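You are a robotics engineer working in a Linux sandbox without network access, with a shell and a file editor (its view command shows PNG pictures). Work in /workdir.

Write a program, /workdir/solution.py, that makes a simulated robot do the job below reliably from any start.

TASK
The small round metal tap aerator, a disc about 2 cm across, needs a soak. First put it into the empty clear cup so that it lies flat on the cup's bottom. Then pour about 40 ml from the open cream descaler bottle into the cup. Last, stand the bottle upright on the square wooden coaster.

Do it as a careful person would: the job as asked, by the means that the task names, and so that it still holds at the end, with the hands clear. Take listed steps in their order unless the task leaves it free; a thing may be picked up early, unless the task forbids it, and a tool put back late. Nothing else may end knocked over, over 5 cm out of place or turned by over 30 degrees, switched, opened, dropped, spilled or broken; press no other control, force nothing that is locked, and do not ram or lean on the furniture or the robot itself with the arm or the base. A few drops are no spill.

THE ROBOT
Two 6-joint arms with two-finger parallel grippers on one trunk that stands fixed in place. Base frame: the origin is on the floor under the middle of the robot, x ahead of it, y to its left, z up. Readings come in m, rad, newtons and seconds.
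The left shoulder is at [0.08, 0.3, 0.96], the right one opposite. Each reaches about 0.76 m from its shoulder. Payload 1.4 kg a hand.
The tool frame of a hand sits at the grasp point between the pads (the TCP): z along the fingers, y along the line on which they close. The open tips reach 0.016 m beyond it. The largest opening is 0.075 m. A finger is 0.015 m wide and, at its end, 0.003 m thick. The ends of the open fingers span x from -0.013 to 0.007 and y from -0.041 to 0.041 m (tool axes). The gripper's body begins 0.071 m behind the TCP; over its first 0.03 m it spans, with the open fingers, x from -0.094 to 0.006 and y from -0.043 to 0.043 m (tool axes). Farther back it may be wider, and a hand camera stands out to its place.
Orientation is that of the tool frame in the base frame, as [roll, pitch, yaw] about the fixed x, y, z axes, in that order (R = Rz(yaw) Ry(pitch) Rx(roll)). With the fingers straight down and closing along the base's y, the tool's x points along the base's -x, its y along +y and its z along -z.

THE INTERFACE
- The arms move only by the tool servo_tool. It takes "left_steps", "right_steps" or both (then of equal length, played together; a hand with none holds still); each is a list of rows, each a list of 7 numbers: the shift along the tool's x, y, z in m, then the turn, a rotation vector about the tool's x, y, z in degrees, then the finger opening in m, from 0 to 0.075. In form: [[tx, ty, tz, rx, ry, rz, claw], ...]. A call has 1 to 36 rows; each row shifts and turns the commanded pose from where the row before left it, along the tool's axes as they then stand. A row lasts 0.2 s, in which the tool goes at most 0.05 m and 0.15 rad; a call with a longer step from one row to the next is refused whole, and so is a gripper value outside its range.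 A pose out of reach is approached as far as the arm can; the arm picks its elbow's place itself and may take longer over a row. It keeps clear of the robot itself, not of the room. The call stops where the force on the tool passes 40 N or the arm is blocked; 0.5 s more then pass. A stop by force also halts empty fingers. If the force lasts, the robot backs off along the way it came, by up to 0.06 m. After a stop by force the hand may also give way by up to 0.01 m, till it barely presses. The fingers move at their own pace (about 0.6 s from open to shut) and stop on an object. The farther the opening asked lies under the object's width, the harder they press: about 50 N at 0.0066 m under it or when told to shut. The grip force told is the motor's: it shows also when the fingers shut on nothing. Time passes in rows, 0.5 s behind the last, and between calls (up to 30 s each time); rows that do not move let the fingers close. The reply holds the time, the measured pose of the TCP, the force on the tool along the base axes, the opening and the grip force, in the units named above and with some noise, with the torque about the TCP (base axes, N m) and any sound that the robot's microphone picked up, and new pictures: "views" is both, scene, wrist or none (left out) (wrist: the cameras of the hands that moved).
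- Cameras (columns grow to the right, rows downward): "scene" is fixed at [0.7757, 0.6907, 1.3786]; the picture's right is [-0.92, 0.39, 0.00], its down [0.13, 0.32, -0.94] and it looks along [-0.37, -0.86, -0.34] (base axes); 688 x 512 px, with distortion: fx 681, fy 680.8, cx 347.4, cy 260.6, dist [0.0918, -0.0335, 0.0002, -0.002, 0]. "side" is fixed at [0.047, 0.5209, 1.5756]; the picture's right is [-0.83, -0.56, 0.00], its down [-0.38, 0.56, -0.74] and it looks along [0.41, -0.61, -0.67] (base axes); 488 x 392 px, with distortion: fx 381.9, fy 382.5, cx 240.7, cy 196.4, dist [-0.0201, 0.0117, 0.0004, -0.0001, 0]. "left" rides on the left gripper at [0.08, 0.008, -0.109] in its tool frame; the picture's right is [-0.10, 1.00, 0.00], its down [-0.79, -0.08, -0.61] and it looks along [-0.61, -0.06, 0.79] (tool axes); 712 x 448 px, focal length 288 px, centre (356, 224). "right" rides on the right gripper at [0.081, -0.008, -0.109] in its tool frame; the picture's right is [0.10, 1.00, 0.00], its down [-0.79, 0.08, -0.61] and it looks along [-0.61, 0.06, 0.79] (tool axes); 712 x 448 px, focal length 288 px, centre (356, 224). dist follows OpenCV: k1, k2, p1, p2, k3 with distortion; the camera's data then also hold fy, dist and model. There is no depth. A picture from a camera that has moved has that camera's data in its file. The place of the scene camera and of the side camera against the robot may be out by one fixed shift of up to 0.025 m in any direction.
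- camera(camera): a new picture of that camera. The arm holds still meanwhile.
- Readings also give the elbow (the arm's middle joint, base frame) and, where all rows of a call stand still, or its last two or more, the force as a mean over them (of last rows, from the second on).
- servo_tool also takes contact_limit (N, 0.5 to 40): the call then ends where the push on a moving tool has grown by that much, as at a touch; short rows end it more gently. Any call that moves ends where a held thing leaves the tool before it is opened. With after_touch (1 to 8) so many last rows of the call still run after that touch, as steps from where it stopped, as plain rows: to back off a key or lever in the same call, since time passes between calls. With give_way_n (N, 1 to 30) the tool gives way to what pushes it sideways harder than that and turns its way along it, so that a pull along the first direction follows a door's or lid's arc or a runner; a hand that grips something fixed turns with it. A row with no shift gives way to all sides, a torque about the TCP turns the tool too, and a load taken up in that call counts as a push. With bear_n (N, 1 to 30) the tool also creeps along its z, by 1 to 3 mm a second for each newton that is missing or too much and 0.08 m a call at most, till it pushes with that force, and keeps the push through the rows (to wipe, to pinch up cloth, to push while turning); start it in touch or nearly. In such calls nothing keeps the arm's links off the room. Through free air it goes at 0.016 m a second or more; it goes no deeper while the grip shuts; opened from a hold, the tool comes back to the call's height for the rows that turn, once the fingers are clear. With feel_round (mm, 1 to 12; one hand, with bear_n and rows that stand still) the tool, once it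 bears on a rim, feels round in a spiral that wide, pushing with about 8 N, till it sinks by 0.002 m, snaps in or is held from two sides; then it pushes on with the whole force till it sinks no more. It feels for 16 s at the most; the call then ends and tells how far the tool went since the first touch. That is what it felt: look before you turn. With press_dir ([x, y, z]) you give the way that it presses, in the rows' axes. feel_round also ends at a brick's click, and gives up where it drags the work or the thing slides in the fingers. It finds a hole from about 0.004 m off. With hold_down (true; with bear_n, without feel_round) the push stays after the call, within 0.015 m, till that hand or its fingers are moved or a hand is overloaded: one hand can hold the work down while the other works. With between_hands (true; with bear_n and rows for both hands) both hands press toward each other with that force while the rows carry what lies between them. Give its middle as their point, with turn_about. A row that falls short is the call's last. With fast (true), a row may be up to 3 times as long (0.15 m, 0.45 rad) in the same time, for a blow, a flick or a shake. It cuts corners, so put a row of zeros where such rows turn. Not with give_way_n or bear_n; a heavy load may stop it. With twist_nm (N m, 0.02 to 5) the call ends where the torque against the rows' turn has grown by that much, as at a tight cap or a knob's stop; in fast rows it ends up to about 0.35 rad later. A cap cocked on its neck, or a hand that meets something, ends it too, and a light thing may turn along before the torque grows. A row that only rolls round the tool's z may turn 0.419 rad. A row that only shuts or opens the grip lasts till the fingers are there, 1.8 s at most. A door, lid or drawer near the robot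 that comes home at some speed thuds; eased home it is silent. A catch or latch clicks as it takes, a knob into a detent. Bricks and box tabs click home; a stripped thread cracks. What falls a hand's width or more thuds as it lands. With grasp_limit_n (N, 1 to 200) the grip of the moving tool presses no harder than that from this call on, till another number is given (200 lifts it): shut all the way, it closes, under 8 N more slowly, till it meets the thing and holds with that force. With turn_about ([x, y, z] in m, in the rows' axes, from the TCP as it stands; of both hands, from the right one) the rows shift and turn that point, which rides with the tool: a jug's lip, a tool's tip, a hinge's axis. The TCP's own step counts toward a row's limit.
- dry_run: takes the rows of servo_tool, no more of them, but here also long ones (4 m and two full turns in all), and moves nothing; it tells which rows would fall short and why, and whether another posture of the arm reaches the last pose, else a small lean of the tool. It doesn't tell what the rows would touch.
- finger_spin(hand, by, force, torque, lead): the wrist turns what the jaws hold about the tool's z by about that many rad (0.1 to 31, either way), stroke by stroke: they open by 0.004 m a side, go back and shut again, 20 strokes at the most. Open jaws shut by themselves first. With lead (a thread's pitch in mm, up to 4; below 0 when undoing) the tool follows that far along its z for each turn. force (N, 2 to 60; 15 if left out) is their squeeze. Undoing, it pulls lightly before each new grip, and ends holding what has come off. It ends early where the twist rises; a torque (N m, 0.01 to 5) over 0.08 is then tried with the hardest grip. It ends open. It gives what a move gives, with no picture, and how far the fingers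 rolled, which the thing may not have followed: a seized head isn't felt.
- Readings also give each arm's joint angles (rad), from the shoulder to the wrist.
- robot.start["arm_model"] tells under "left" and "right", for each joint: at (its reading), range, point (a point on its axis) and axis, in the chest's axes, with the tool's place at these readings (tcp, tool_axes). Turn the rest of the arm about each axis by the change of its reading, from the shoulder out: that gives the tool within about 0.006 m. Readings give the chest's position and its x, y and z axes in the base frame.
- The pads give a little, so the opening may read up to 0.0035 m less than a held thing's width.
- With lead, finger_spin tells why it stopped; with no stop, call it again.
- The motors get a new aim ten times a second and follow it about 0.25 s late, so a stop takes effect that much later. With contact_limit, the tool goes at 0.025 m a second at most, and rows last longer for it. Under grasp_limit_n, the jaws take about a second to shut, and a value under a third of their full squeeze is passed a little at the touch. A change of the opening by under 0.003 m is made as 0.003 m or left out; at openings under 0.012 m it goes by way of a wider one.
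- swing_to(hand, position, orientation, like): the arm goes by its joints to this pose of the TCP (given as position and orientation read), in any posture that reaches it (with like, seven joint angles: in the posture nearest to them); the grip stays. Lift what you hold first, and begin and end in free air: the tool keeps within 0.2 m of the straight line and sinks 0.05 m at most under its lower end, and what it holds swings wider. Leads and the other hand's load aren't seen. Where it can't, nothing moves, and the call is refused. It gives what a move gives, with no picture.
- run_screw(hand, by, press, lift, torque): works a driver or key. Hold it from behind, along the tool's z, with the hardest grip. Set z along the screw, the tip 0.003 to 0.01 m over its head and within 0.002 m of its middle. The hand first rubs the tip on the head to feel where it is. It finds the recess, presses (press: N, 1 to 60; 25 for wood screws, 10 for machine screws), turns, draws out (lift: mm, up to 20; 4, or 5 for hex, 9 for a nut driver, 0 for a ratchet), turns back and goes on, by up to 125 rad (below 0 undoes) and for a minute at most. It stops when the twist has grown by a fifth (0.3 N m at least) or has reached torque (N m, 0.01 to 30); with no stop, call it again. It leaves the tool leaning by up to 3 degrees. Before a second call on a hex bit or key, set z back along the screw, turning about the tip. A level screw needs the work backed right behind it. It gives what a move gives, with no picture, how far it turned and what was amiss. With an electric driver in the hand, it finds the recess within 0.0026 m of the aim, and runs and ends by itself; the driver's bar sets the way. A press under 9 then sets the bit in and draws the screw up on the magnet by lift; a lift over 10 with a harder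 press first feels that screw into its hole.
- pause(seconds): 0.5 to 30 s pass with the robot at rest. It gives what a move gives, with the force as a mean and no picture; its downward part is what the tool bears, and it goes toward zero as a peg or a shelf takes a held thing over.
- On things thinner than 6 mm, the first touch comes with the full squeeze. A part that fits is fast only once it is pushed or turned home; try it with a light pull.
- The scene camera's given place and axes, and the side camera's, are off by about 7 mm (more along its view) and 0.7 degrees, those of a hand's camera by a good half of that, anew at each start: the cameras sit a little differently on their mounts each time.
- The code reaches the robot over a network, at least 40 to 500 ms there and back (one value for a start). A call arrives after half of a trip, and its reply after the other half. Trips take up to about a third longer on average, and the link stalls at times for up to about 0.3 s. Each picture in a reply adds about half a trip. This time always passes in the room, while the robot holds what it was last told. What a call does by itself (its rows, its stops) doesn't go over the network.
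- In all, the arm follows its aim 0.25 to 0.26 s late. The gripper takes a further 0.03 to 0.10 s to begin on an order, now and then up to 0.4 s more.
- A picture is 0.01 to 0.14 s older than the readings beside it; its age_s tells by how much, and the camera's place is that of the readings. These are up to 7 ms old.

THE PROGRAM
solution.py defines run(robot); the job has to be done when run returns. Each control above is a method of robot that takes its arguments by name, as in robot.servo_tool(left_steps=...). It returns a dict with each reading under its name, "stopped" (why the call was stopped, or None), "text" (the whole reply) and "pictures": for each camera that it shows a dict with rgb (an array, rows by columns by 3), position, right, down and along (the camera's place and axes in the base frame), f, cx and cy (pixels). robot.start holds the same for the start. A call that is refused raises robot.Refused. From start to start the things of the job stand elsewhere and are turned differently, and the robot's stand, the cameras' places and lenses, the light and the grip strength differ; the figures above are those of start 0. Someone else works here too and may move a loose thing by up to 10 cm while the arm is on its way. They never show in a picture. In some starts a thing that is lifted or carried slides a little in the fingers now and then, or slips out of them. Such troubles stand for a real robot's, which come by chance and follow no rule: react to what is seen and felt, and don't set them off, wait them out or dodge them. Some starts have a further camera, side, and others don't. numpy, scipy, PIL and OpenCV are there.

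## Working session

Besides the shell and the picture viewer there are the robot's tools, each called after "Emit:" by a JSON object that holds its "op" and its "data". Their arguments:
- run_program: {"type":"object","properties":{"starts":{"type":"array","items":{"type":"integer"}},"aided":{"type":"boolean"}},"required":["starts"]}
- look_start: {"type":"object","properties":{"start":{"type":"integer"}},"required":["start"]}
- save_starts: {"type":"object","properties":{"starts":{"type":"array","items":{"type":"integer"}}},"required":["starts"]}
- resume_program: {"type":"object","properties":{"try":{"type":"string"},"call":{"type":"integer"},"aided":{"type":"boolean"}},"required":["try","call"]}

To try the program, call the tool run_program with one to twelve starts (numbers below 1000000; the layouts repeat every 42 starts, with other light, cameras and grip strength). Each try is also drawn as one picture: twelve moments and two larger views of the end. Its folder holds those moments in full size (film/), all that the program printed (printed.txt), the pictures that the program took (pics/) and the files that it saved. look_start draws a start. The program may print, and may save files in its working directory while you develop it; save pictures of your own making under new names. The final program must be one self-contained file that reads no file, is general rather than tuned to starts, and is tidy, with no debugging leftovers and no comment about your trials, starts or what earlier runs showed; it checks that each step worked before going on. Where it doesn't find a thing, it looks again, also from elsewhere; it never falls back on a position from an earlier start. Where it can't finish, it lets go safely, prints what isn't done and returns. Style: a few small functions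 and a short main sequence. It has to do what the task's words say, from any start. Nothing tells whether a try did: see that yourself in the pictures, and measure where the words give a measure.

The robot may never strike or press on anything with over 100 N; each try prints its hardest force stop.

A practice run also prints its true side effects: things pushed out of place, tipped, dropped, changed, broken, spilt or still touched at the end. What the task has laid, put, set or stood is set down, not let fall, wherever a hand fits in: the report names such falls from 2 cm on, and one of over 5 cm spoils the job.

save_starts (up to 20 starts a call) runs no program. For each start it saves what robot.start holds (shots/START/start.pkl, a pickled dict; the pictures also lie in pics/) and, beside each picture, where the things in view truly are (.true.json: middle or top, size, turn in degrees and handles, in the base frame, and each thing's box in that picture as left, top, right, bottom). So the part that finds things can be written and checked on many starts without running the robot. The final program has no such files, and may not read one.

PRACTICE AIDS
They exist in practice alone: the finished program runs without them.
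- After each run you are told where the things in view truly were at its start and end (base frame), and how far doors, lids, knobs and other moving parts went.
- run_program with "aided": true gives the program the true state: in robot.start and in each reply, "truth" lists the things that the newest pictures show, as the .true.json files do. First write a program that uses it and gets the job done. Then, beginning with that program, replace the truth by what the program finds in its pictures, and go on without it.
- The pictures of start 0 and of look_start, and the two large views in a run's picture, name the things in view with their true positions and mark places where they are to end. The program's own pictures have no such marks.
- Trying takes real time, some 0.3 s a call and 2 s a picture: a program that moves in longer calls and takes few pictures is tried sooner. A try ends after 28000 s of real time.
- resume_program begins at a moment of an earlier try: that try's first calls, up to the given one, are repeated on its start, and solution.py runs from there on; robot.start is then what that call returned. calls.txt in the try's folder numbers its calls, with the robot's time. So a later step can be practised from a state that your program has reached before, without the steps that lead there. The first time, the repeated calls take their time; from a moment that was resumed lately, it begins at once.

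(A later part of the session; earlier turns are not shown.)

```bash
cd /workdir; ls; wc -l src/*; cat src/f_job.py
```

```text
__pycache__
arm1.py
build.sh
core.py
dump_aid.py
ed.py
exp1.py
exp2.py
exp3.py
exp4.py
exp5.py
exp6.py
exp7.py
final.py
kin.py
lib.py
lib0.py
model.py
mont.py
pics
poke_exp.py
runs
setw.py
shots
so.sh
solution.py
src
src_bak_1243
src_bak_1430
src_bak_1750
src_bak_1955
start0
summ.py
surveys.pkl
t1.py
t10.py
t11.py
t12.py
t13.py
t14.py
t15.py
t16.py
t17.py
t18.py
t19.py
t2.py
t20.py
t21.py
t22.py
t23.py
t24.py
t25.py
t26.py
t27.py
t28.py
t29.py
t3.py
t30.py
t31.py
t32.py
t33.py
t34.py
t35.py
t36.py
t37.py
t38.py
t39.py
t4.py
t40.py
t41.py
t42.py
t43.py
t44.py
t45.py
t46.py
t47.py
t48.py
t49.py
t5.py
t50.py
t51.py
t52.py
t53.py
t54.py
t55.py
t56.py
t57.py
t58.py
t59.py
t6.py
t60.py
t61.py
t62.py
t63.py
t64.py
t65.py
t66.py
t67.py
t68.py
t69.py
t7.py
t70.py
t71.py
t72.py
t73.py
t74.py
t75.py
t76.py
t77.py
t8.py
t9.py
view
vis0.py
  133 src/a_geo.py
  240 src/b_plan.py
  256 src/c_vis.py
  111 src/d_arm.py
  103 src/e_find.py
  440 src/f_job.py
   79 src/z_dbg.py
 1362 total


# ---------------------------------------------------------------- handling things

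WIDE = (0.04, 0.04, 0.035)  # how far a thing may seem to be from where another camera placed it
# Where the left hand looks from, and where it waits: x, y, z, and yaw, tilt and roll in degrees.
LOOKOUTS = {'aslant': (0.331, 0.244, 1.158, -23.7, 33.5, -15), 'steep': (0.406, 0.103, 1.232, 10.4, 49.7, 161),
            'near': (0.3, 0.2, 1.08, -5, 22, 0), 'far': (0.44, 0.16, 1.1, -20, 30, 0),
            'aside': (0.3, 0.33, 1.14, -20, 43, 0)}


class Job:
    """What is known of the bench, and how far the work has come."""

    def __init__(self, robot):
        self.robot = robot
        self.arms = {side: Arm(robot, side) for side in (1, -1)}
        self.places = {}
        self.delivered = False  # whether the aerator is thought to be in the cup
        self.level = CUP_FLOOR
        self.alarms = 0

    def free_arms(self):
        return [arm for arm in self.arms.values() if not arm.holding]

    def other_arm(self, arm):
        other = self.arms[-arm.side]
        return as_posts(*bulk(other.pose, other.side, OPEN, other.load()))

    def posts(self, arm, *without):
        return np.vstack([obstacles(self.places, *without), self.other_arm(arm)])

    def fixed_views(self):
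        return [View(self.robot.camera(camera=name)['pictures'][name]) for name in ('scene', 'side')
                if name in self.robot.start['pictures']]


def lookout(side, kind):
    """A pose high over the bench's edge from which the hand's camera sees the bench."""
    x, y, z, yaw, tilt, roll = LOOKOUTS[kind]
    return pose([x, y * side, z], aim(rad(yaw * side), rad(tilt)) @ about(UP, rad(roll * side)))


def get_ready(job):
    """Raise the hands that hang in front of the bench, drawing them back first."""
    for arm in job.arms.values():
        (_, y, z), R = arm.pose[:3, 3], arm.pose[:3, :3]
        arm.follow([pose([0.25, y, z], R), pose([0.25, y, max(z, 0.98)], R), lookout(arm.side, 'aside')])


def survey(job):
    """Place the things with the fixed cameras and the empty hands' ones, from more places while one is missing."""
    views = []
    for arm in job.free_arms():
        shots = []
        for kind in ('steep', 'aslant'):
            arm.swing_to(lookout(arm.side, kind))
            shots.append((arm.look(), arm.pose))
        arm.follow([lookout(arm.side, 'aside')])
        arm.camera_offset = arm.camera_offset + camera_offset(shots)[0]
        views += [view for view, _ in shots]
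    views += job.fixed_views()
    sought = sorted({*LOOKS, 'pad'} - {arm.holding for arm in job.arms.values()} - {'aerator' * job.delivered})
    found, needed = find_things(views, sought), set(sought) & {'aerator', 'cup', 'bottle', 'coaster'}
    for kind, arm in product(('near', 'far'), job.free_arms()):
        if needed - set(found):
            arm.travel(lookout(arm.side, kind), np.vstack([obstacles(found), job.other_arm(arm)]))
            views.append(arm.look())
            arm.follow([lookout(arm.side, 'aside')])
            found = find_things(views, sought)
    found = {**find_things(views, sorted(needed - set(found) - set(job.places)), SURE / 2), **found}
    job.places.update({name: foot for name, foot in found.items()
                       if name not in job.places or distance(foot, job.places[name]) > 0.03})
    for name in needed - set(job.places):
        raise Setback(f'the {name} is not to be seen')
    job.places.setdefault('edge', np.array([front_edge(views, min(p[0] for p in job.places.values())), 0, BENCH]))


def glance(job, arm):
    """Make sure, with the cameras that are not on this hand, that nothing large has been moved meanwhile."""
    if job.alarms < 2:
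        views = job.fixed_views() + [other.look() for other in job.free_arms() if other is not arm]
        for name, foot in find_things(views, sorted({'cup', 'bottle', 'coaster'} & set(job.places))).items():
            if 0.05 < distance(foot, job.places[name]) < 0.14:
                job.places[name], job.alarms = foot, job.alarms + 1
                raise Setback(f'the {name} has been moved')


def sight(job, arm, name, foot=None, reach=WIDE):
    """The pose of a thing near foot as this hand's camera shows it; raises Setback if it isn't there."""
    foot = job.places[name] + DROOP * UP if foot is None else foot
    seen, clearness = fit(arm.look(past_load=True), name, pose(foot, np.eye(3)), reach)
    if clearness < CLEAR[name]:
        raise Setback(f'the {name} is not where it was')
    job.places[name] = np.r_[seen[:2, 3], job.places[name][2]]
    return seen


def look_closely(job, name):
    """Bring the empty hand that can see a thing best near to it, its fingers shut; gives its arm."""
    plan = min((plan_watch(job.places, arm.side, name, job.other_arm(arm)) for arm in job.free_arms()),
               key=lambda plan: plan.risk + (job.arms[plan.side].width > 0.03) * 0.2)
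    arm = job.arms[plan.side]
    if job.arms[-arm.side].width < 0.03:
        go_home(job, job.arms[-arm.side])
    arm.set_fingers(0)
    arm.travel(plan.put, job.posts(arm))
    return arm


def go_home(job, arm):
    """Take the hand out of the way; what it holds is kept upright."""
    if arm.holding:
        arm.travel(pose([0.36, 0.26 * arm.side, 1.0], np.eye(3)) @ np.linalg.inv(arm.grip), job.posts(arm))
    else:
        arm.travel(lookout(arm.side, 'aside'), job.posts(arm))
        arm.set_fingers(OPEN)


def withdraw(job):
    """Break off whatever the hands were doing, and clear the view of the bench."""
    for arm in sorted(job.arms.values(), key=lambda arm: not arm.holding):
        if arm.holding:
            axis = (arm.pose @ arm.grip)[:3, 2]
            upright = turn(np.cross(axis, UP) / np.sinc(np.arccos(axis[2]) / np.pi)) @ arm.pose[:3, :3]
            arm.follow([pose(arm.pose[:3, 3] + 0.04 * UP, upright)], 0.01, 0.08)
        elif arm.pose[2, 3] < BENCH + 0.15:
            narrow, arm.bias[2] = arm.width < 0.03, DROOP  # narrow fingers may be in the cup
            arm.set_fingers(arm.width + 0.005 if narrow else OPEN)
            arm.follow([moved(arm.pose, 0.06 * UP) if narrow else backed_off(arm.pose)], 0.01)
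    for arm in sorted(job.arms.values(), key=lambda arm: bool(arm.holding)):
        go_home(job, arm)


def take(job, name, hold, plan):
    """Home in on a thing with the hand's camera, grip it and lift it; gives the arm."""
    arm, foot = job.arms[plan.side], job.places[name]
    T = moved(plan.take, -foot)
    way = np.arctan2(T[1, 2], T[0, 2])
    first = backed_off(T) if name == 'aerator' else pose(0.11 * UP - 0.08 * heading(way), aim(way, rad(48)))
    arm.set_fingers(hold.opening)
    arm.travel(arm.within_reach(moved(first, foot), 0.495), job.posts(arm))
    glance(job, arm)
    foot = sight(job, arm, name)[:3, 3]
    if name != 'aerator':
        arm.follow([backed_off(moved(T, foot))])
    arm.settle(backed_off(moved(T, foot), 0.03 if name == 'aerator' else 0.05))
    seen = sight(job, arm, name, foot, 0.012)
    if name == 'aerator':
        arm.touch_down(moved(T, seen[:3, 3]))
        seen = sight(job, arm, name, seen[:3, 3], 0.008)
    else:
        arm.settle(moved(T, seen[:3, 3]), 0.004, 0.01)
    arm.set_fingers(0, grasp_limit_n=hold.squeeze)
    if not hold.widths[0] < arm.width < hold.widths[1]:
        raise Setback(f'the fingers missed the {name}')
    arm.holding, arm.grip = name, np.linalg.inv(arm.pose) @ seen if name == 'cup' else grip_on(seen, arm.pose)
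    foot = job.places.pop(name)
    arm.grip[1, 3], arm.droop = 0, seen[2, 3] - foot[2]
    if name == 'cup':
        job.places.setdefault('home', foot)
    arm.settle(moved(arm.pose, 0.03 * UP - 0.015 * heading(bearing(arm.side, foot))), 0.008, 0.008)
    return arm


def check_grip(arm):
    """See how the bottle now sits in the fingers."""
    seen, clearness = fit(arm.look(), 'held bottle', arm.pose @ arm.grip, (0.012, 0.005, 0.02))
    if clearness < CLEAR['held bottle']:
        raise Setback('the bottle has shifted in the fingers')
    arm.grip = grip_on(seen, arm.pose)


def let_go(arm, opening):
    arm.holding = None
    arm.set_fingers(opening)


def set_down(job, arm, goal, *without):
    """Carry the held thing to goal, lower it until it stands, let go and back off."""
    def over(height):
        return moved(plan_setting(job.places, arm.side, name, arm.grip, goal, *without).put, (arm.droop + height) * UP)

    name = arm.holding
    arm.travel(over(0.04), job.posts(arm, name, *without))
    glance(job, arm)
    if name == 'bottle':
        check_grip(arm)
    arm.settle(over(0.02), 0.005, 0.01)
    arm.touch_down(over(0))
    foot = (arm.pose @ arm.grip)[:3, 3]
    job.places[name] = np.r_[foot[:2], goal[2]]
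    let_go(arm, min(arm.width + 0.025, OPEN))
    arm.bias[2] = DROOP
    arm.follow([backed_off(arm.pose)], 0.015)
    sight(job, arm, name, foot, 0.02)
    go_home(job, arm)


def empty_hands(job, stage):
    """Stand any held thing on a free spot that suits both its hand and the stage that comes next."""
    def trouble(spot):
        setting = plan_setting(job.places, arm.side, arm.holding, arm.grip, spot).risk
        if setting >= 1:
            return 9 + setting
        return setting ** 3 + min(stage({**job.places, arm.holding: spot}).risk, 1.5) ** 3

    for arm in job.arms.values():
        if arm.holding:
            set_down(job, arm, min(free_spots(job.places, arm.holding), key=trouble))


def prepare(job, names, *stages):
    """The plan for the first of these stages, after moving aside or nearer those named things that make it hard."""
    empty_hands(job, stages[0])
    for _ in range(4):
        relay = plan_relay(job.places, names, stages) if stages[0](job.places).risk > 0.85 else None
        if relay is None:
            break
        name, spot, carry = relay
        set_down(job, take(job, name, RELAY[name], carry), spot)
    plan = stages[0](job.places)
    if plan.risk > 1.3:
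        raise Setback('there is no clear way to do it')
    return plan


def with_bottle(job, can_go_on):
    """The arm that holds the bottle by its body, if it can go on with that grip."""
    for arm in job.arms.values():
        if arm.holding == 'bottle' and arm.width > BODY.widths[0] and can_go_on(arm):
            return arm


# ---------------------------------------------------------------- the aerator

def reach_in(job, arm, R, point, height):
    """Bring a point of the tool, with these axes, to this height over the cup's foot; gives the cup's pose."""
    T, back = pose(-R @ point, R), -heading(np.arctan2(R[1, 2], R[0, 2]))
    arm.travel(moved(T, job.places['cup'] + 0.09 * UP + 0.03 * back), job.posts(arm))
    cup = sight(job, arm, 'cup')
    arm.settle(moved(T, cup[:3, 3] + height * UP + 0.006 * back))
    return sight(job, arm, 'cup', cup[:3, 3], 0.012)


def insert_aerator(job):
    """Pinch the aerator, lower it as deep into the cup as the hand fits, and let go."""
    job.delivered = False
    plan = prepare(job, RELAY, plan_insertion, plan_return, plan_pouring)
    arm, R = take(job, 'aerator', PINCH, plan), plan.put[:3, :3]
    job.delivered, middle = True, (arm.grip @ [0, 0, 0.006, 1])[:3]
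    cup = reach_in(job, arm, R, middle, 0.075)
    ahead = heading(np.arctan2(R[1, 2], R[0, 2]))
    deepest = np.interp(np.arccos(-R[2, 2]), rad([23, 34]), [0.037, 0.044])
    for height, far in ((0.058, 0.004), (deepest, 0.007)):
        arm.settle(pose((cup @ [0, 0, height, 1])[:3] + far * ahead - R @ middle, R), 0.0025, 0.006)
    let_go(arm, arm.width + 0.005)
    arm.set_fingers(0)
    arm.bias[2] = max(arm.bias[2], DROOP)
    arm.follow([moved(arm.pose, 0.055 * UP)], 0.007)


def lies_flat(job):
    """Look through the cup's wall: whether the aerator lies flat in it or stands on its edge."""
    arm = look_closely(job, 'cup')
    seen, clearness = aerator_in(arm.look(), sight(job, arm, 'cup'))
    go_home(job, arm)
    job.places.pop('aerator', None)
    job.delivered = bool(clearness > CLEAR['aerator in cup'])
    if not job.delivered:
        raise Setback('the aerator is not seen in the cup')
    return seen[2, 2] > 0.7


def topple_aerator(job):
    """Set the shut fingers on the standing aerator and draw it over toward the middle of the cup."""
    plan = prepare(job, RELAY, plan_insertion, plan_return)
    arm, R, tip = job.arms[plan.side], plan.put[:3, :3], np.array([0.004, 0, 0.016])
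    job.places.setdefault('home', job.places['cup'])
    arm.set_fingers(0)
    cup = reach_in(job, arm, R, tip, 0.062)
    seen = aerator_in(arm.look(), cup)[0]
    if seen[2, 2] < 0.7:
        middle = (seen @ [0, 0, 0.006, 1])[:3]
        inward = seen[:3, 2] * np.sign(seen[:3, 2] @ (cup[:3, 3] - middle))
        top = pose(middle + 0.0107 * cup[:3, 2] + 0.002 * inward - R @ tip, R)
        arm.settle(moved(top, 0.018 * UP), 0.0025, 0.006)
        arm.touch_down(top)
        start = moved(arm.pose, -0.003 * UP)
        for far in np.arange(0.01, 0.04, 0.005):
            if (arm.pose - start)[:3, 3] @ inward < 0.012:
                arm.follow([moved(start, far * inward)], 0.005)
    arm.bias[2] = DROOP
    arm.follow([moved(arm.pose, 0.012 * UP), pose(cup[:3, 3] + 0.085 * UP - R @ tip, R)], 0.006)


def put_aerator_in_cup(job):
    """The cup is fetched nearer for this where the hand could not reach into it steeply, and is then put back."""
    empty_hands(job, plan_insertion)
    for _ in range(10):
        if 'aerator' in job.places and distance(job.places['aerator'], job.places['cup']) > 0.03:
            insert_aerator(job)
        elif not lies_flat(job):
            topple_aerator(job)
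        elif cup_is_away(job.places):
            plan = prepare(job, ['bottle'], plan_return, plan_pouring)
            goal = return_spot(job.places)
            set_down(job, take(job, 'cup', RIM, plan), goal)
        else:
            job.places.pop('home', None)
            return
    raise Setback('the aerator will not lie flat')


# ---------------------------------------------------------------- the descaler

def lip_error(view, bottle, cup, seen):
    """How far the mouth is from where the pouring hand takes it to be; view shows that hand's cup at seen."""
    guess = moved(bottle @ pose(0.118 * UP, np.eye(3)), (seen @ [0, 0, 0.06, 1])[:3] - 0.06 * UP - cup)
    mouth, clearness = fit(view, 'mouth', guess, 0.03)
    ray, error = guess[:3, 3] - view.eye, (mouth - guess)[:3, 3]
    if clearness < CLEAR['mouth'] or -ray @ guess[:3, 2] < 0.55 * np.linalg.norm(ray):  # it has to face the camera
        return np.zeros(3)
    return (error - ray * (error @ ray) / (ray @ ray)).clip(-0.01, [0.01, 0.01, 0.003])


def dose(job, arm, watcher, gauge, tipped):
    """Tip the bottle bit by bit while the other hand's camera reads the level; each reading limits the tipping."""
    def enough(tip):
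        return tip + (DOSE - millilitres(job.level)) / FLOW

    tip, limit, dry = 60, 98, job.level
    for _ in range(4):
        start = max(job.level, 0.01)
        while True:
            clock = arm.clock
            arm.follow([tipped(tip)], swing=0.03)
            arm.bias += 0.25 * (tipped(tip) - arm.pose)[:3, 3] * (tip < 75)
            job.level = gauge.level(watcher.look())
            limit = min(limit, enough(tip) - 0.15) if job.level > start else limit  # a churning surface reads low
            if tip > limit - 0.1:
                break
            tip = min(tip + min(arm.clock - clock, 1.5) * (0.3 if job.level > dry else 1 if tip > 66 else 2), limit)
        arm.follow([moved(tipped(tip - 10), 0.008 * UP)], swing=0.06)  # the hand sinks as it turns back
        for _ in range(3):
            job.robot.pause(seconds=2.5)
            job.level = gauge.level(watcher.look())
        if millilitres(job.level) >= DOSE - 3:
            return arm.follow([moved(tipped(55), 0.008 * UP)], swing=0.06)
        tip, limit = tip - 1.5, min(enough(tip) + 0.1, 98)
    raise Setback('too little has come out of the bottle')


def pour_descaler(job):
    if millilitres(job.level) >= DOSE - 3:
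        return
    arm = with_bottle(job, lambda arm: pours(job.places, arm.side, arm.grip)[0].risk < 0.85)
    if not arm:
        prepare(job, ['bottle'], plan_pouring)
        arm = take(job, 'bottle', BODY, plan_pouring(job.places, watched=True))
    check_grip(arm)
    pour, watch = plan_watched_pour(job.places, arm.side, arm.grip)
    cup, watcher = job.places['cup'] + DROOP * UP, job.arms[watch.side]

    def tipped(tip):
        return pour_poses(cup, arm.grip, pour.yaw, pour.swing, np.array(tip))

    arm.travel(tipped(0), job.posts(arm))
    arm.follow([tipped(15)], 0.01, 0.06)
    arm.settle(tipped(30), 0.006, 0.01)
    check_grip(arm)
    cup = (sight(job, arm, 'cup') @ [0, 0, 0.06, 1])[:3] - 0.06 * UP
    arm.follow([tipped(42)], 0.01, 0.06)
    arm.settle(tipped(55), 0.004, 0.01)
    watcher.set_fingers(0)
    watcher.travel(watch.put, job.posts(watcher))
    job.robot.pause(seconds=2)
    seen, view = sight(job, watcher, 'cup'), watcher.look()
    cup = cup - lip_error(view, arm.pose @ arm.grip, cup, seen)
    arm.settle(tipped(55), 0.004, 0.01)
    dose(job, arm, watcher, Gauge(view, seen, job.level), tipped)
    print(f'The cup holds about {millilitres(job.level):.0f} ml.')
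    go_home(job, watcher)
    arm.follow([tipped(tip) for tip in (42, 30, 15, 0)], 0.01, 0.06)


def stands_on_coaster(job):
    """Look whether the bottle stands upright with its whole foot on the coaster."""
    arm = look_closely(job, 'bottle')
    bottle, view = sight(job, arm, 'bottle'), arm.look()
    view.hide(drawn(view, 'bottle', bottle[None])[0])
    coaster, clearness = fit(view, 'coaster', moved(bottle, -0.012 * UP), (0.04, 0.04, 0.006))
    go_home(job, arm)
    offset = np.linalg.solve(coaster, bottle)
    return clearness > CLEAR['coaster'] and abs(offset[:2, 3]).max() < 0.02 and bottle[2, 2] > np.cos(rad(12))


def stand_bottle_on_coaster(job):
    def top():
        return job.places['coaster'] + 0.012 * UP

    def can_reach(arm):
        return plan_setting(job.places, arm.side, 'bottle', arm.grip, top(), 'coaster').risk < 0.9

    for _ in range(3):
        if 'bottle' in job.places and distance(job.places['bottle'], top()) < 0.05 and stands_on_coaster(job):
            return
        arm = with_bottle(job, can_reach) or take(job, 'bottle', BODY, prepare(job, ['bottle'], plan_standing))
        arm.travel(plan_watch(job.places, arm.side, 'coaster', job.other_arm(arm), arm.load()).put, job.posts(arm))
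        sight(job, arm, 'coaster')
        set_down(job, arm, top(), 'coaster')
    raise Setback('the bottle will not stand on the coaster')


# ---------------------------------------------------------------- the job

def give_up(job, steps):
    """Stand down what is held, take the hands away and tell what is left."""
    try:
        withdraw(job)
        empty_hands(job, lambda places: Plan(0, 0, None, None))
    except (Setback, job.robot.Refused) as setback:
        print('Could not clear up:', setback)
    print('Not done:', ', '.join(step.__name__.replace('_', ' ') for step in steps))


def run(robot):
    job = Job(robot)
    steps = [put_aerator_in_cup, pour_descaler, stand_bottle_on_coaster]
    for attempt in range(10):
        try:
            withdraw(job) if attempt else get_ready(job)
            survey(job)
            while steps:
                steps[0](job)
                steps.pop(0)
            return
        except (Setback, robot.Refused) as setback:
            print('Taking a fresh look, since', setback)
    give_up(job, steps)
```

```bash
cd /workdir; cat src/a_geo.py src/b_plan.py
```

```text
"""Put the aerator into the cup, pour 40 ml of descaler over it and stand the bottle on the coaster."""
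import re
from collections import namedtuple
from itertools import product

import cv2
import numpy as np
from scipy import ndimage
from scipy.optimize import least_squares
from scipy.spatial.transform import Rotation

rad = np.radians
UP = np.array([0, 0, 1.0])
BENCH = 0.9
OPEN = 0.075
CUP_FLOOR = 0.004
DOSE = 40
FLOW = 9.5  # ml that leave the bottle for each further degree of tipping


class Setback(Exception):
    """A step did not work as planned."""


# ---------------------------------------------------------------- geometry

def turn(vector):
    vector = np.array(vector, float)
    return Rotation.from_rotvec(vector.reshape(-1, 3)).as_matrix().reshape(vector.shape[:-1] + (3, 3))


def about(axis, angle):
    return turn(np.asarray(angle)[..., None] * np.asarray(axis))


def rotation_vector(R):
    return Rotation.from_matrix(R).as_rotvec()


def pose(p, R):
    T = np.zeros(np.broadcast_shapes(np.shape(p)[:-1], R.shape[:-2]) + (4, 4))
    T[..., :3, :3], T[..., :3, 3], T[..., 3, 3] = R, p, 1
    return T


def moved(T, shift):
    return pose(T[..., :3, 3] + shift, T[..., :3, :3])


def carried(T, points):
    return points @ np.swapaxes(T[..., :3, :3], -1, -2) + T[..., None, :3, 3]


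def heading(yaw):
    return np.stack([np.cos(yaw), np.sin(yaw), 0 * yaw], -1)


def aim(yaw, tilt):
    """Tool axes with the fingers tilted from straight down toward the given heading."""
    return about(UP, yaw) @ about([0, 1, 0], np.pi - np.asarray(tilt))


def between(A, B, count):
    """Evenly spaced poses after A, up to B."""
    part = np.arange(1, count + 1)[:, None] / count
    swing = rotation_vector(A[:3, :3].T @ B[:3, :3])
    return pose(A[:3, 3] + part * (B - A)[:3, 3], A[:3, :3] @ turn(part * swing))


def shoulder(side):
    return np.array([0.06, 0.3 * side, 0.96])


def bearing(side, p):
    return np.arctan2(*(p - shoulder(side))[1::-1])


# ---------------------------------------------------------------- the arm's reach and bulk

UPPER_ARM, FOREARM = 0.264, 0.2522
JOINT_LOW = np.array([-2.5, -1.5, -1.0, -1.536, -1.536, -2.06])
JOINT_HIGH = np.array([2.5, 2.05, 3.05, 1.536, 1.536, 2.06])
# Balls (x, y, z, radius) in tool axes; a finger's y counts from its pad.
FINGER = np.array([[-3, 1, 8, 8], [-8, 2, -12, 11], [-6, 8, -38, 13], [-32, 6, -38, 14],
                   [-70, 8, -58, 17], [-15, 12, -60, 17]]) / 1000
HAND = np.array([[80, 0, -109, 18], [45, 0, -120, 12], [-15, 25, -85, 24], [-15, -25, -85, 24],
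                 [-73, 25, -85, 24], [-73, -25, -85, 24], [-44, 0, -130, 40], [-44, 0, -180, 45],
                 [-85, 0, -170, 40]]) / 1000


def posture(T, side):
    """Joint angles for tool poses, the span from shoulder to wrist, and points along the arm."""
    R = T[..., :3, :3]
    centre = T[..., :3, 3] - R @ [0.044, 0, 0.1663] - shoulder(side)
    yaw = np.arctan2(centre[..., 1], centre[..., 0])
    M = about(UP, -yaw) @ R
    pitch = np.arctan2(M[..., 0, 2], M[..., 2, 2]) % (2 * np.pi)
    out = np.hypot(centre[..., 0], centre[..., 1]) - 0.02 - 0.074 * np.sin(pitch)
    up = centre[..., 2] - 0.074 * np.cos(pitch)
    span = np.hypot(out, up)
    bend = np.arccos(np.clip((span ** 2 - UPPER_ARM ** 2 - FOREARM ** 2) / (2 * UPPER_ARM * FOREARM), -1, 1))
    lean = np.arctan2(out, up) - np.arctan2(FOREARM * np.sin(bend), UPPER_ARM + FOREARM * np.cos(bend))
    joints = np.stack([yaw, lean, bend + 0.24, pitch - lean - bend - 0.24, np.arcsin(M[..., 1, 2].clip(-1, 1)),
                       np.arctan2(M[..., 1, 0], M[..., 1, 1])], -1)
    part = np.linspace(0, 1, 5)
    radial = 0.02 + np.multiply.outer(UPPER_ARM * np.sin(lean), 1 - part) + np.multiply.outer(out, part)
    height = np.multiply.outer(UPPER_ARM * np.cos(lean), 1 - part) + np.multiply.outer(up, part)
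    return joints, span, shoulder(side) + radial[..., None] * heading(yaw)[..., None, :] + height[..., None] * UP


def bulk(T, side, opening, load=()):
    """Centres and radii of balls that stand for the hand (its camera first), its load and the forearm."""
    finger = FINGER + [0, opening / 2, 0, 0]
    balls = np.vstack([HAND, finger, finger * [1, -1, 1, 1], np.reshape(load, (-1, 4))])
    return np.concatenate([carried(T, balls[:, :3]), posture(T, side)[2]], -2), np.r_[balls[:, 3], [0.042] * 5]


def gap(centres, radii, posts):
    """The least room between balls and upright posts (x, y, radius, bottom, top); height counts double."""
    x, y, z = np.moveaxis(centres[..., None, :], -1, 0)
    aside = np.hypot(x - posts[:, 0], y - posts[:, 1]) - posts[:, 2] - radii[:, None]
    above = 2 * (np.maximum(z - posts[:, 4], posts[:, 3] - z) - radii[:, None])
    return np.maximum(aside, above).min((-1, -2))


def risk(T, side, posts, opening=OPEN, load=()):
    """How near tool poses come to a collision or to the arm's limits: 0 is at ease, from 1 on it can't be done."""
    joints, span, _ = posture(T, side)
    centres, radii = bulk(T, side, opening, load)
    return np.max([1 - gap(centres, radii, posts) / 0.035,
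                   1 - (centres[..., 0, 2] - BENCH - 0.014) / 0.02,
                   1 - np.minimum(joints - JOINT_LOW, JOINT_HIGH - joints).min(-1) / 0.15,
                   (span - 0.48) / 0.036, 0 * span], 0)


# ---------------------------------------------------------------- planning

# The room that each thing takes, as posts (radius, bottom, top) over its foot.
# 'home' is where the cup has to return to, and 'edge' is a point of the bench's front edge.
ROOM = {'aerator': [(0.011, 0, 0.012)], 'cup': [(0.03, 0, 0.06)], 'bottle': [(0.03, 0, 0.105), (0.019, 0, 0.13)],
        'coaster': [(0.055, 0, 0.012)], 'cap': [(0.021, 0, 0.02)], 'home': [(0.04, 0, 0)], 'edge': [],
        'pad': [(0.033, 0, 0.012), (0.019, 0, 0.055)], 'pad end': [(0.033, 0, 0.012), (0.019, 0, 0.055)],
        'sprayer': [(0.062, 0, 0.17), (0.035, 0, 0.26), (0.11, 0.19, 0.21)]}
# Ways to hold a thing: tilts of the fingers, and for each how far the TCP is over the foot and short of the axis.
Hold = namedtuple('Hold', 'tilts height short opening squeeze widths')
PINCH = Hold(np.arange(20, 56, 2.5), 0.019, np.linspace(0.002, 0.007, 15), 0.045, 20, (0.009, 0.025))
IN_CUP = Hold(np.arange(20, 33, 2.5), 0.052, 0, 0.03, 0, None)
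NECK = Hold(np.arange(60, 97, 4), 0.122, 0.003, 0.065, 40, (0.032, 0.042))
BODY = Hold(np.arange(62, 79, 4), [0.06, 0.061, 0.067, 0.075, 0.084], 0.002, OPEN, 40, (0.053, 0.064))
RIM = Hold(np.arange(42, 71, 4), [0.046] * 5 + [0.05, 0.056, 0.059], [0.002] * 7 + [0.008], OPEN, 10, (0.05, 0.062))
RELAY = {'aerator': PINCH, 'bottle': NECK, 'cup': RIM}
YAWS = rad(np.arange(-60, 61, 7.5))
Plan = namedtuple('Plan', 'risk side take put')
Pour = namedtuple('Pour', 'risk yaw swing poses')


def distance(a, b):
    return np.linalg.norm((a - b)[..., :2], axis=-1)


def obstacles(places, *without):
    trunk, without = [0, 0, 0.1, 0, 1.0], without + ('home',) * ('cup' in without)
    return np.array([trunk] + [[*p[:2], r, p[2] + low, p[2] + high] for name, p in places.items()
                               if name not in without for r, low, high in ROOM[name]])


def as_posts(centres, radii):
    z = centres[..., 2]
    return np.stack([centres[..., 0], centres[..., 1], radii + 0 * z, z - radii, z + radii], -1).reshape(-1, 5)


def backed_off(T, far=0.07):
    return moved(T, -far * T[..., :3, 2])


def load_balls(name, grip):
    heights = {'aerator': [0.006], 'cup': [0.03], 'bottle': [0.025, 0.06, 0.1]}[name]
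    return [[*(grip @ [0, 0, z, 1])[:3], ROOM[name][0][0]] for z in heights]


def blindness(T, target, posts, parts=(0.15, 0.9)):
    """How near the posts come to (these parts of) the lines of sight from hands at T to the target; 1 is a touch."""
    eye, part = carried(T, HAND[:1, :3]), np.linspace(*parts, 8)
    return 1 - gap(eye + part[:, None] * (target - eye), 0.012 * part, posts) / 0.02


def holds(side, foot, hold, posts, toward=None):
    """Tool poses, by tilt and yaw, to hold a thing that stands at foot, and the risks of going there."""
    yaws = bearing(side, foot if toward is None else toward) + YAWS
    height, short = (np.reshape(value, (-1, 1, 1)) for value in (hold.height, hold.short))
    T = pose(foot + height * UP - short * heading(yaws), aim(yaws, rad(hold.tilts)[:, None]))
    way = np.stack([backed_off(T, far) for far in (0, 0.035, 0.07)])
    risks = np.maximum(risk(way, side, posts, hold.opening), 0.8 * blindness(way, foot + 0.008 * UP, posts))
    return T, risks.max(0) + 0.1 * YAWS ** 2


def by_tilt(T, risks):
    """The best of these poses for each tilt, and their risks."""
    return T[np.arange(len(T)), risks.argmin(1)], risks.min(1)


def pour_poses(cup, grip, yaw, swing, tips):
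    """Tool poses that tip the bottle, held at grip in tool axes, toward yaw + swing with its lip over the cup."""
    way = heading(yaw + swing)
    tipped = about(np.cross(UP, way), rad(tips))
    height = np.interp(tips, [0, 30, 55, 65, 75, 85], [0.17, 0.14, 0.106, 0.098, 0.092, 0.09])
    height = height + 0.014 * (abs(swing) - 0.9)
    short = np.interp(tips, [0, 30, 55, 72], [0.075, 0.045, 0.011, 0.001])
    lip = cup + height[..., None] * UP - short[..., None] * way
    foot = lip - (tipped @ (0.017 * way + 0.13 * UP)[..., None])[..., 0]
    return pose(foot, tipped @ about(UP, yaw)) @ np.linalg.inv(grip)


def grip_on(thing, T):
    """The pose of a round thing in the axes of the tool at T, spun so that its x points away from the hand."""
    grip = np.linalg.inv(T) @ thing
    return grip @ pose(0 * UP, about(UP, np.arctan2(grip[2, 1], grip[2, 0])))


def pours(places, side, grip):
    """Ways to tip the held bottle, best first; the more it tips forward, the farther the stream is from the fingers."""
    cup = places['cup']
    yaw, swing = np.array(list(product(bearing(side, cup) + YAWS, rad([-70, -60, -50, 50, 60, 70])))).T
    T = pour_poses(cup, grip, yaw, swing, np.array([0, 30, 55, 75, 95.0])[:, None])
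    risks = risk(T, side, obstacles(places, 'cup', 'bottle', 'aerator'), 0.06, load_balls('bottle', grip)).max(0)
    risks += 0.4 * (abs(swing) - rad(50)) + 0.02 * abs(yaw - bearing(side, cup))
    return [Pour(risks[i], yaw[i], swing[i], T[2:, i]) for i in risks.argsort()]


def plan_carry(places, name, hold, goal, *without):
    """The best hand and pose to take a thing and stand it at goal; the cup is not to be turned on the way."""
    plans, toward = [], (places[name] + goal) / 2 if name == 'cup' else None
    for side in (1, -1):
        T, taking = holds(side, places[name], hold, obstacles(places, name), toward)
        putting = holds(side, goal, hold, obstacles(places, name, *without), toward)[1]
        take, risks = by_tilt(T, (taking ** 4 + (putting if name == 'cup' else putting.min(1)[:, None]) ** 4) ** 0.25)
        best = (risks + 0.002 * hold.tilts).argmin()
        plans.append(Plan(risks[best], side, take[best], None))
    return min(plans, key=lambda plan: plan.risk)


def plan_setting(places, side, name, grip, goal, *without):
    """The best pose to stand a held thing at goal."""
    spins = YAWS / 10 if name == 'cup' else bearing(side, goal) + YAWS
    T = pose(goal, about(UP, spins)) @ np.linalg.inv(grip)
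    way = np.stack([T, moved(T, 0.03 * UP), backed_off(T)])
    risks = risk(way, side, obstacles(places, name, *without)).max(0) + 0.1 * YAWS ** 2
    return Plan(risks.min(), side, None, T[risks.argmin()])


def plan_insertion(places):
    """The best hand and poses to take the aerator, if it is on the bench, and to reach steeply into the cup."""
    plans = []
    for side in (1, -1):
        put, putting = by_tilt(*holds(side, places['cup'], IN_CUP, obstacles(places, 'aerator', 'cup')))
        take, taking = [None], np.zeros((1, 1))
        if 'aerator' in places:
            take, taking = by_tilt(*holds(side, places['aerator'], PINCH, obstacles(places, 'aerator')))
            slant = abs(IN_CUP.tilts - PINCH.tilts[:, None] - 2.5)  # the hand sags a little more in the air
            taking = taking[:, None] ** 3 + (slant / 14) ** 3
        risks = (taking + putting ** 3) ** (1 / 3)
        i, j = np.unravel_index((risks + 0.015 * IN_CUP.tilts).argmin(), risks.shape)
        plans.append(Plan(risks[i, j], side, take[i], put[j]))
    return min(plans, key=lambda plan: plan.risk)


def plan_pouring(places, watched=False):
    """The best hand and pose to take the bottle for the pour, and if it can, to stand it on the coaster."""
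    plans, places = [], {**places, 'cup': return_spot(places) if cup_is_away(places) else places['cup']}
    for side in (1, -1):
        take, taking = by_tilt(*holds(side, places['bottle'], BODY, obstacles(places, 'bottle')))
        putting = holds(side, places['coaster'] + 0.012 * UP, BODY, obstacles(places, 'bottle', 'coaster'))[1].min(1)
        for i in np.flatnonzero(taking < 1.2):
            grip, watching = grip_on(pose(places['bottle'], np.eye(3)), take[i]), 0
            pour = pours(places, side, grip)[0]
            if watched:
                pour, watch = plan_watched_pour({k: p for k, p in places.items() if k != 'bottle'}, side, grip)
                watching = 0.8 * watch.risk ** 2
            cubes = taking[i] ** 3 + (1.2 * pour.risk) ** 3 + min(putting[i], 0.7) ** 3
            plans.append(Plan((cubes + watching + 0.05 * (i - 1.5) ** 2) ** (1 / 3), side, take[i], None))
    return min(plans, key=lambda plan: plan.risk, default=Plan(3, 0, None, None))


def plan_standing(places):
    return plan_carry(places, 'bottle', BODY, places['coaster'] + 0.012 * UP, 'coaster')


def return_spot(places):
    """The cup's own place, or one a little nearer if that is far for both arms."""
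    home = places.get('home', places['cup'])
    nearest = min((shoulder(1), shoulder(-1)), key=lambda p: distance(p, home))
    far = distance(home, nearest)
    spots = home - np.outer([0, 0.5, 1], (home - nearest) * [1, 1, 0] / far * np.clip(far - 0.7, 0.02, 0.032))
    room = gap(spots[:, None], np.array([0.03]), obstacles(places, 'cup'))
    return spots[(room.clip(max=0.02) - distance(spots, nearest).clip(0.64) / 2).argmax()]


def cup_is_away(places):
    cup = places['cup']
    return distance(cup, places.get('home', cup)) > 0.032 and distance(cup, return_spot(places)) > 0.01


def plan_return(places):
    return plan_carry(places, 'cup', RIM, return_spot(places))


def free_spots(places, name):
    """Places on the bare bench among and before the known things, well clear of each and of the edge."""
    hull = cv2.convexHull(np.float32([[x, p[1]] for p in places.values() for x in (p[0], 0)]))
    rows = np.arange(max(places['edge'][0] + 0.055, 0.36), 0.8, 0.03)
    spots = np.array([[x, y, BENCH] for x, y in product(rows, np.arange(-0.36, 0.36, 0.03))
                      if cv2.pointPolygonTest(hull, (x, y), True) > 0])
    return spots[gap(spots[:, None], np.array([ROOM[name][0][0]]), obstacles(places, name)) > 0.03]


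def plan_relay(places, names, stages):
    """The move of one of the named things to a free spot that most eases the stages, or None if none is worth it."""
    def trouble(layout):
        return sum(np.log1p(stage(layout).risk ** 3) for stage in stages)

    best, least = None, trouble(places) - 0.1
    for name in set(names) & set(places):
        for spot in free_spots(places, name):
            plan, layout = plan_carry(places, name, RELAY[name], spot), {**places, name: spot}
            cost = plan.risk ** 3 / 4 + distance(spot, places[name]) / 3
            if name == 'cup':
                layout.setdefault('home', places['cup'])
            if plan.risk < 1.1 and cost < least:
                cost += trouble(layout)
                if cost < least:
                    best, least = (name, spot, plan), cost
    return best


def plan_watch(places, side, name, other, load=()):
    """A pose, clear of the other arm, from which this hand's camera sees a thing past its shut fingers and load."""
    tilt, lift, askance = (37, 0.07, 0.55) if load else (48, 0.03, 0.45)
    way, aside, far = np.array(list(product(bearing(side, places[name]) + np.arange(-1.2, 1.3, 0.15),
                                            [-askance, askance], [0.2, 0.24, 0.28, 0.33, 0.4]))).T
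    eye = places[name] - far[:, None] * heading(way) + (lift + 0.33 * far[:, None]) * UP
    R = aim(way + aside, rad(tilt))
    T = pose(eye - R @ HAND[0, :3], R)
    things, middle = obstacles(places, name), places[name] + 0.4 * ROOM[name][0][2] * UP
    risks = np.max([risk(T, side, obstacles(places), 0, load), 1.5 - gap(*bulk(T, side, 0), other) / 0.06,
                    blindness(T, middle, np.vstack([other, things]), (0.2, 0.85)),
                    0.55 * blindness(T, middle, things, (1.1, 1.4)).clip(max=1)], 0)
    risks = risks ** 2 + 2.5 * abs(far - 0.2 - 0.04 * bool(load))
    return Plan(risks.min(), side, None, T[risks.argmin()])


def plan_watched_pour(places, side, grip):
    """The pour and the other hand's place to watch it from that go best together."""
    load = load_balls('bottle', grip)
    ways = pours(places, side, grip)
    pairs = [(pour, plan_watch(places, -side, 'cup', as_posts(*bulk(pour.poses, side, 0.06, load))))
             for pour in ways[:1] + [pour for pour in ways[1:40] if pour.risk < 0.9]]
    return min(pairs, key=lambda pair: pair[0].risk ** 2 + pair[0].risk / 3 + pair[1].risk)


def plan_way(start, goal, side, posts, opening, load):
    """Poses to pass from start to goal: each end is raised and drawn back as far as is best."""
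    def detours(T):
        back = -heading(bearing(side, T[:3, 3]))
        return [moved(T, up * UP + far * back) for up, far in product([0, 0.04, 0.09, 0.15], [0, 0.06, 0.14])]

    def cost(A, B):
        risks = risk(between(A, B, 12), side, posts, opening, load)
        return (risks ** 4).mean() + risks.max() ** 4 + np.linalg.norm((B - A)[:3, 3])

    outs = [(cost(start, A), A) for A in detours(start)]
    ins = [(cost(goal, B), B) for B in detours(goal)]
    _, A, B = min(((a + b + cost(A, B), A, B) for (a, A), (b, B) in product(outs, ins)), key=lambda way: way[0])
    return [A, B, goal]
```

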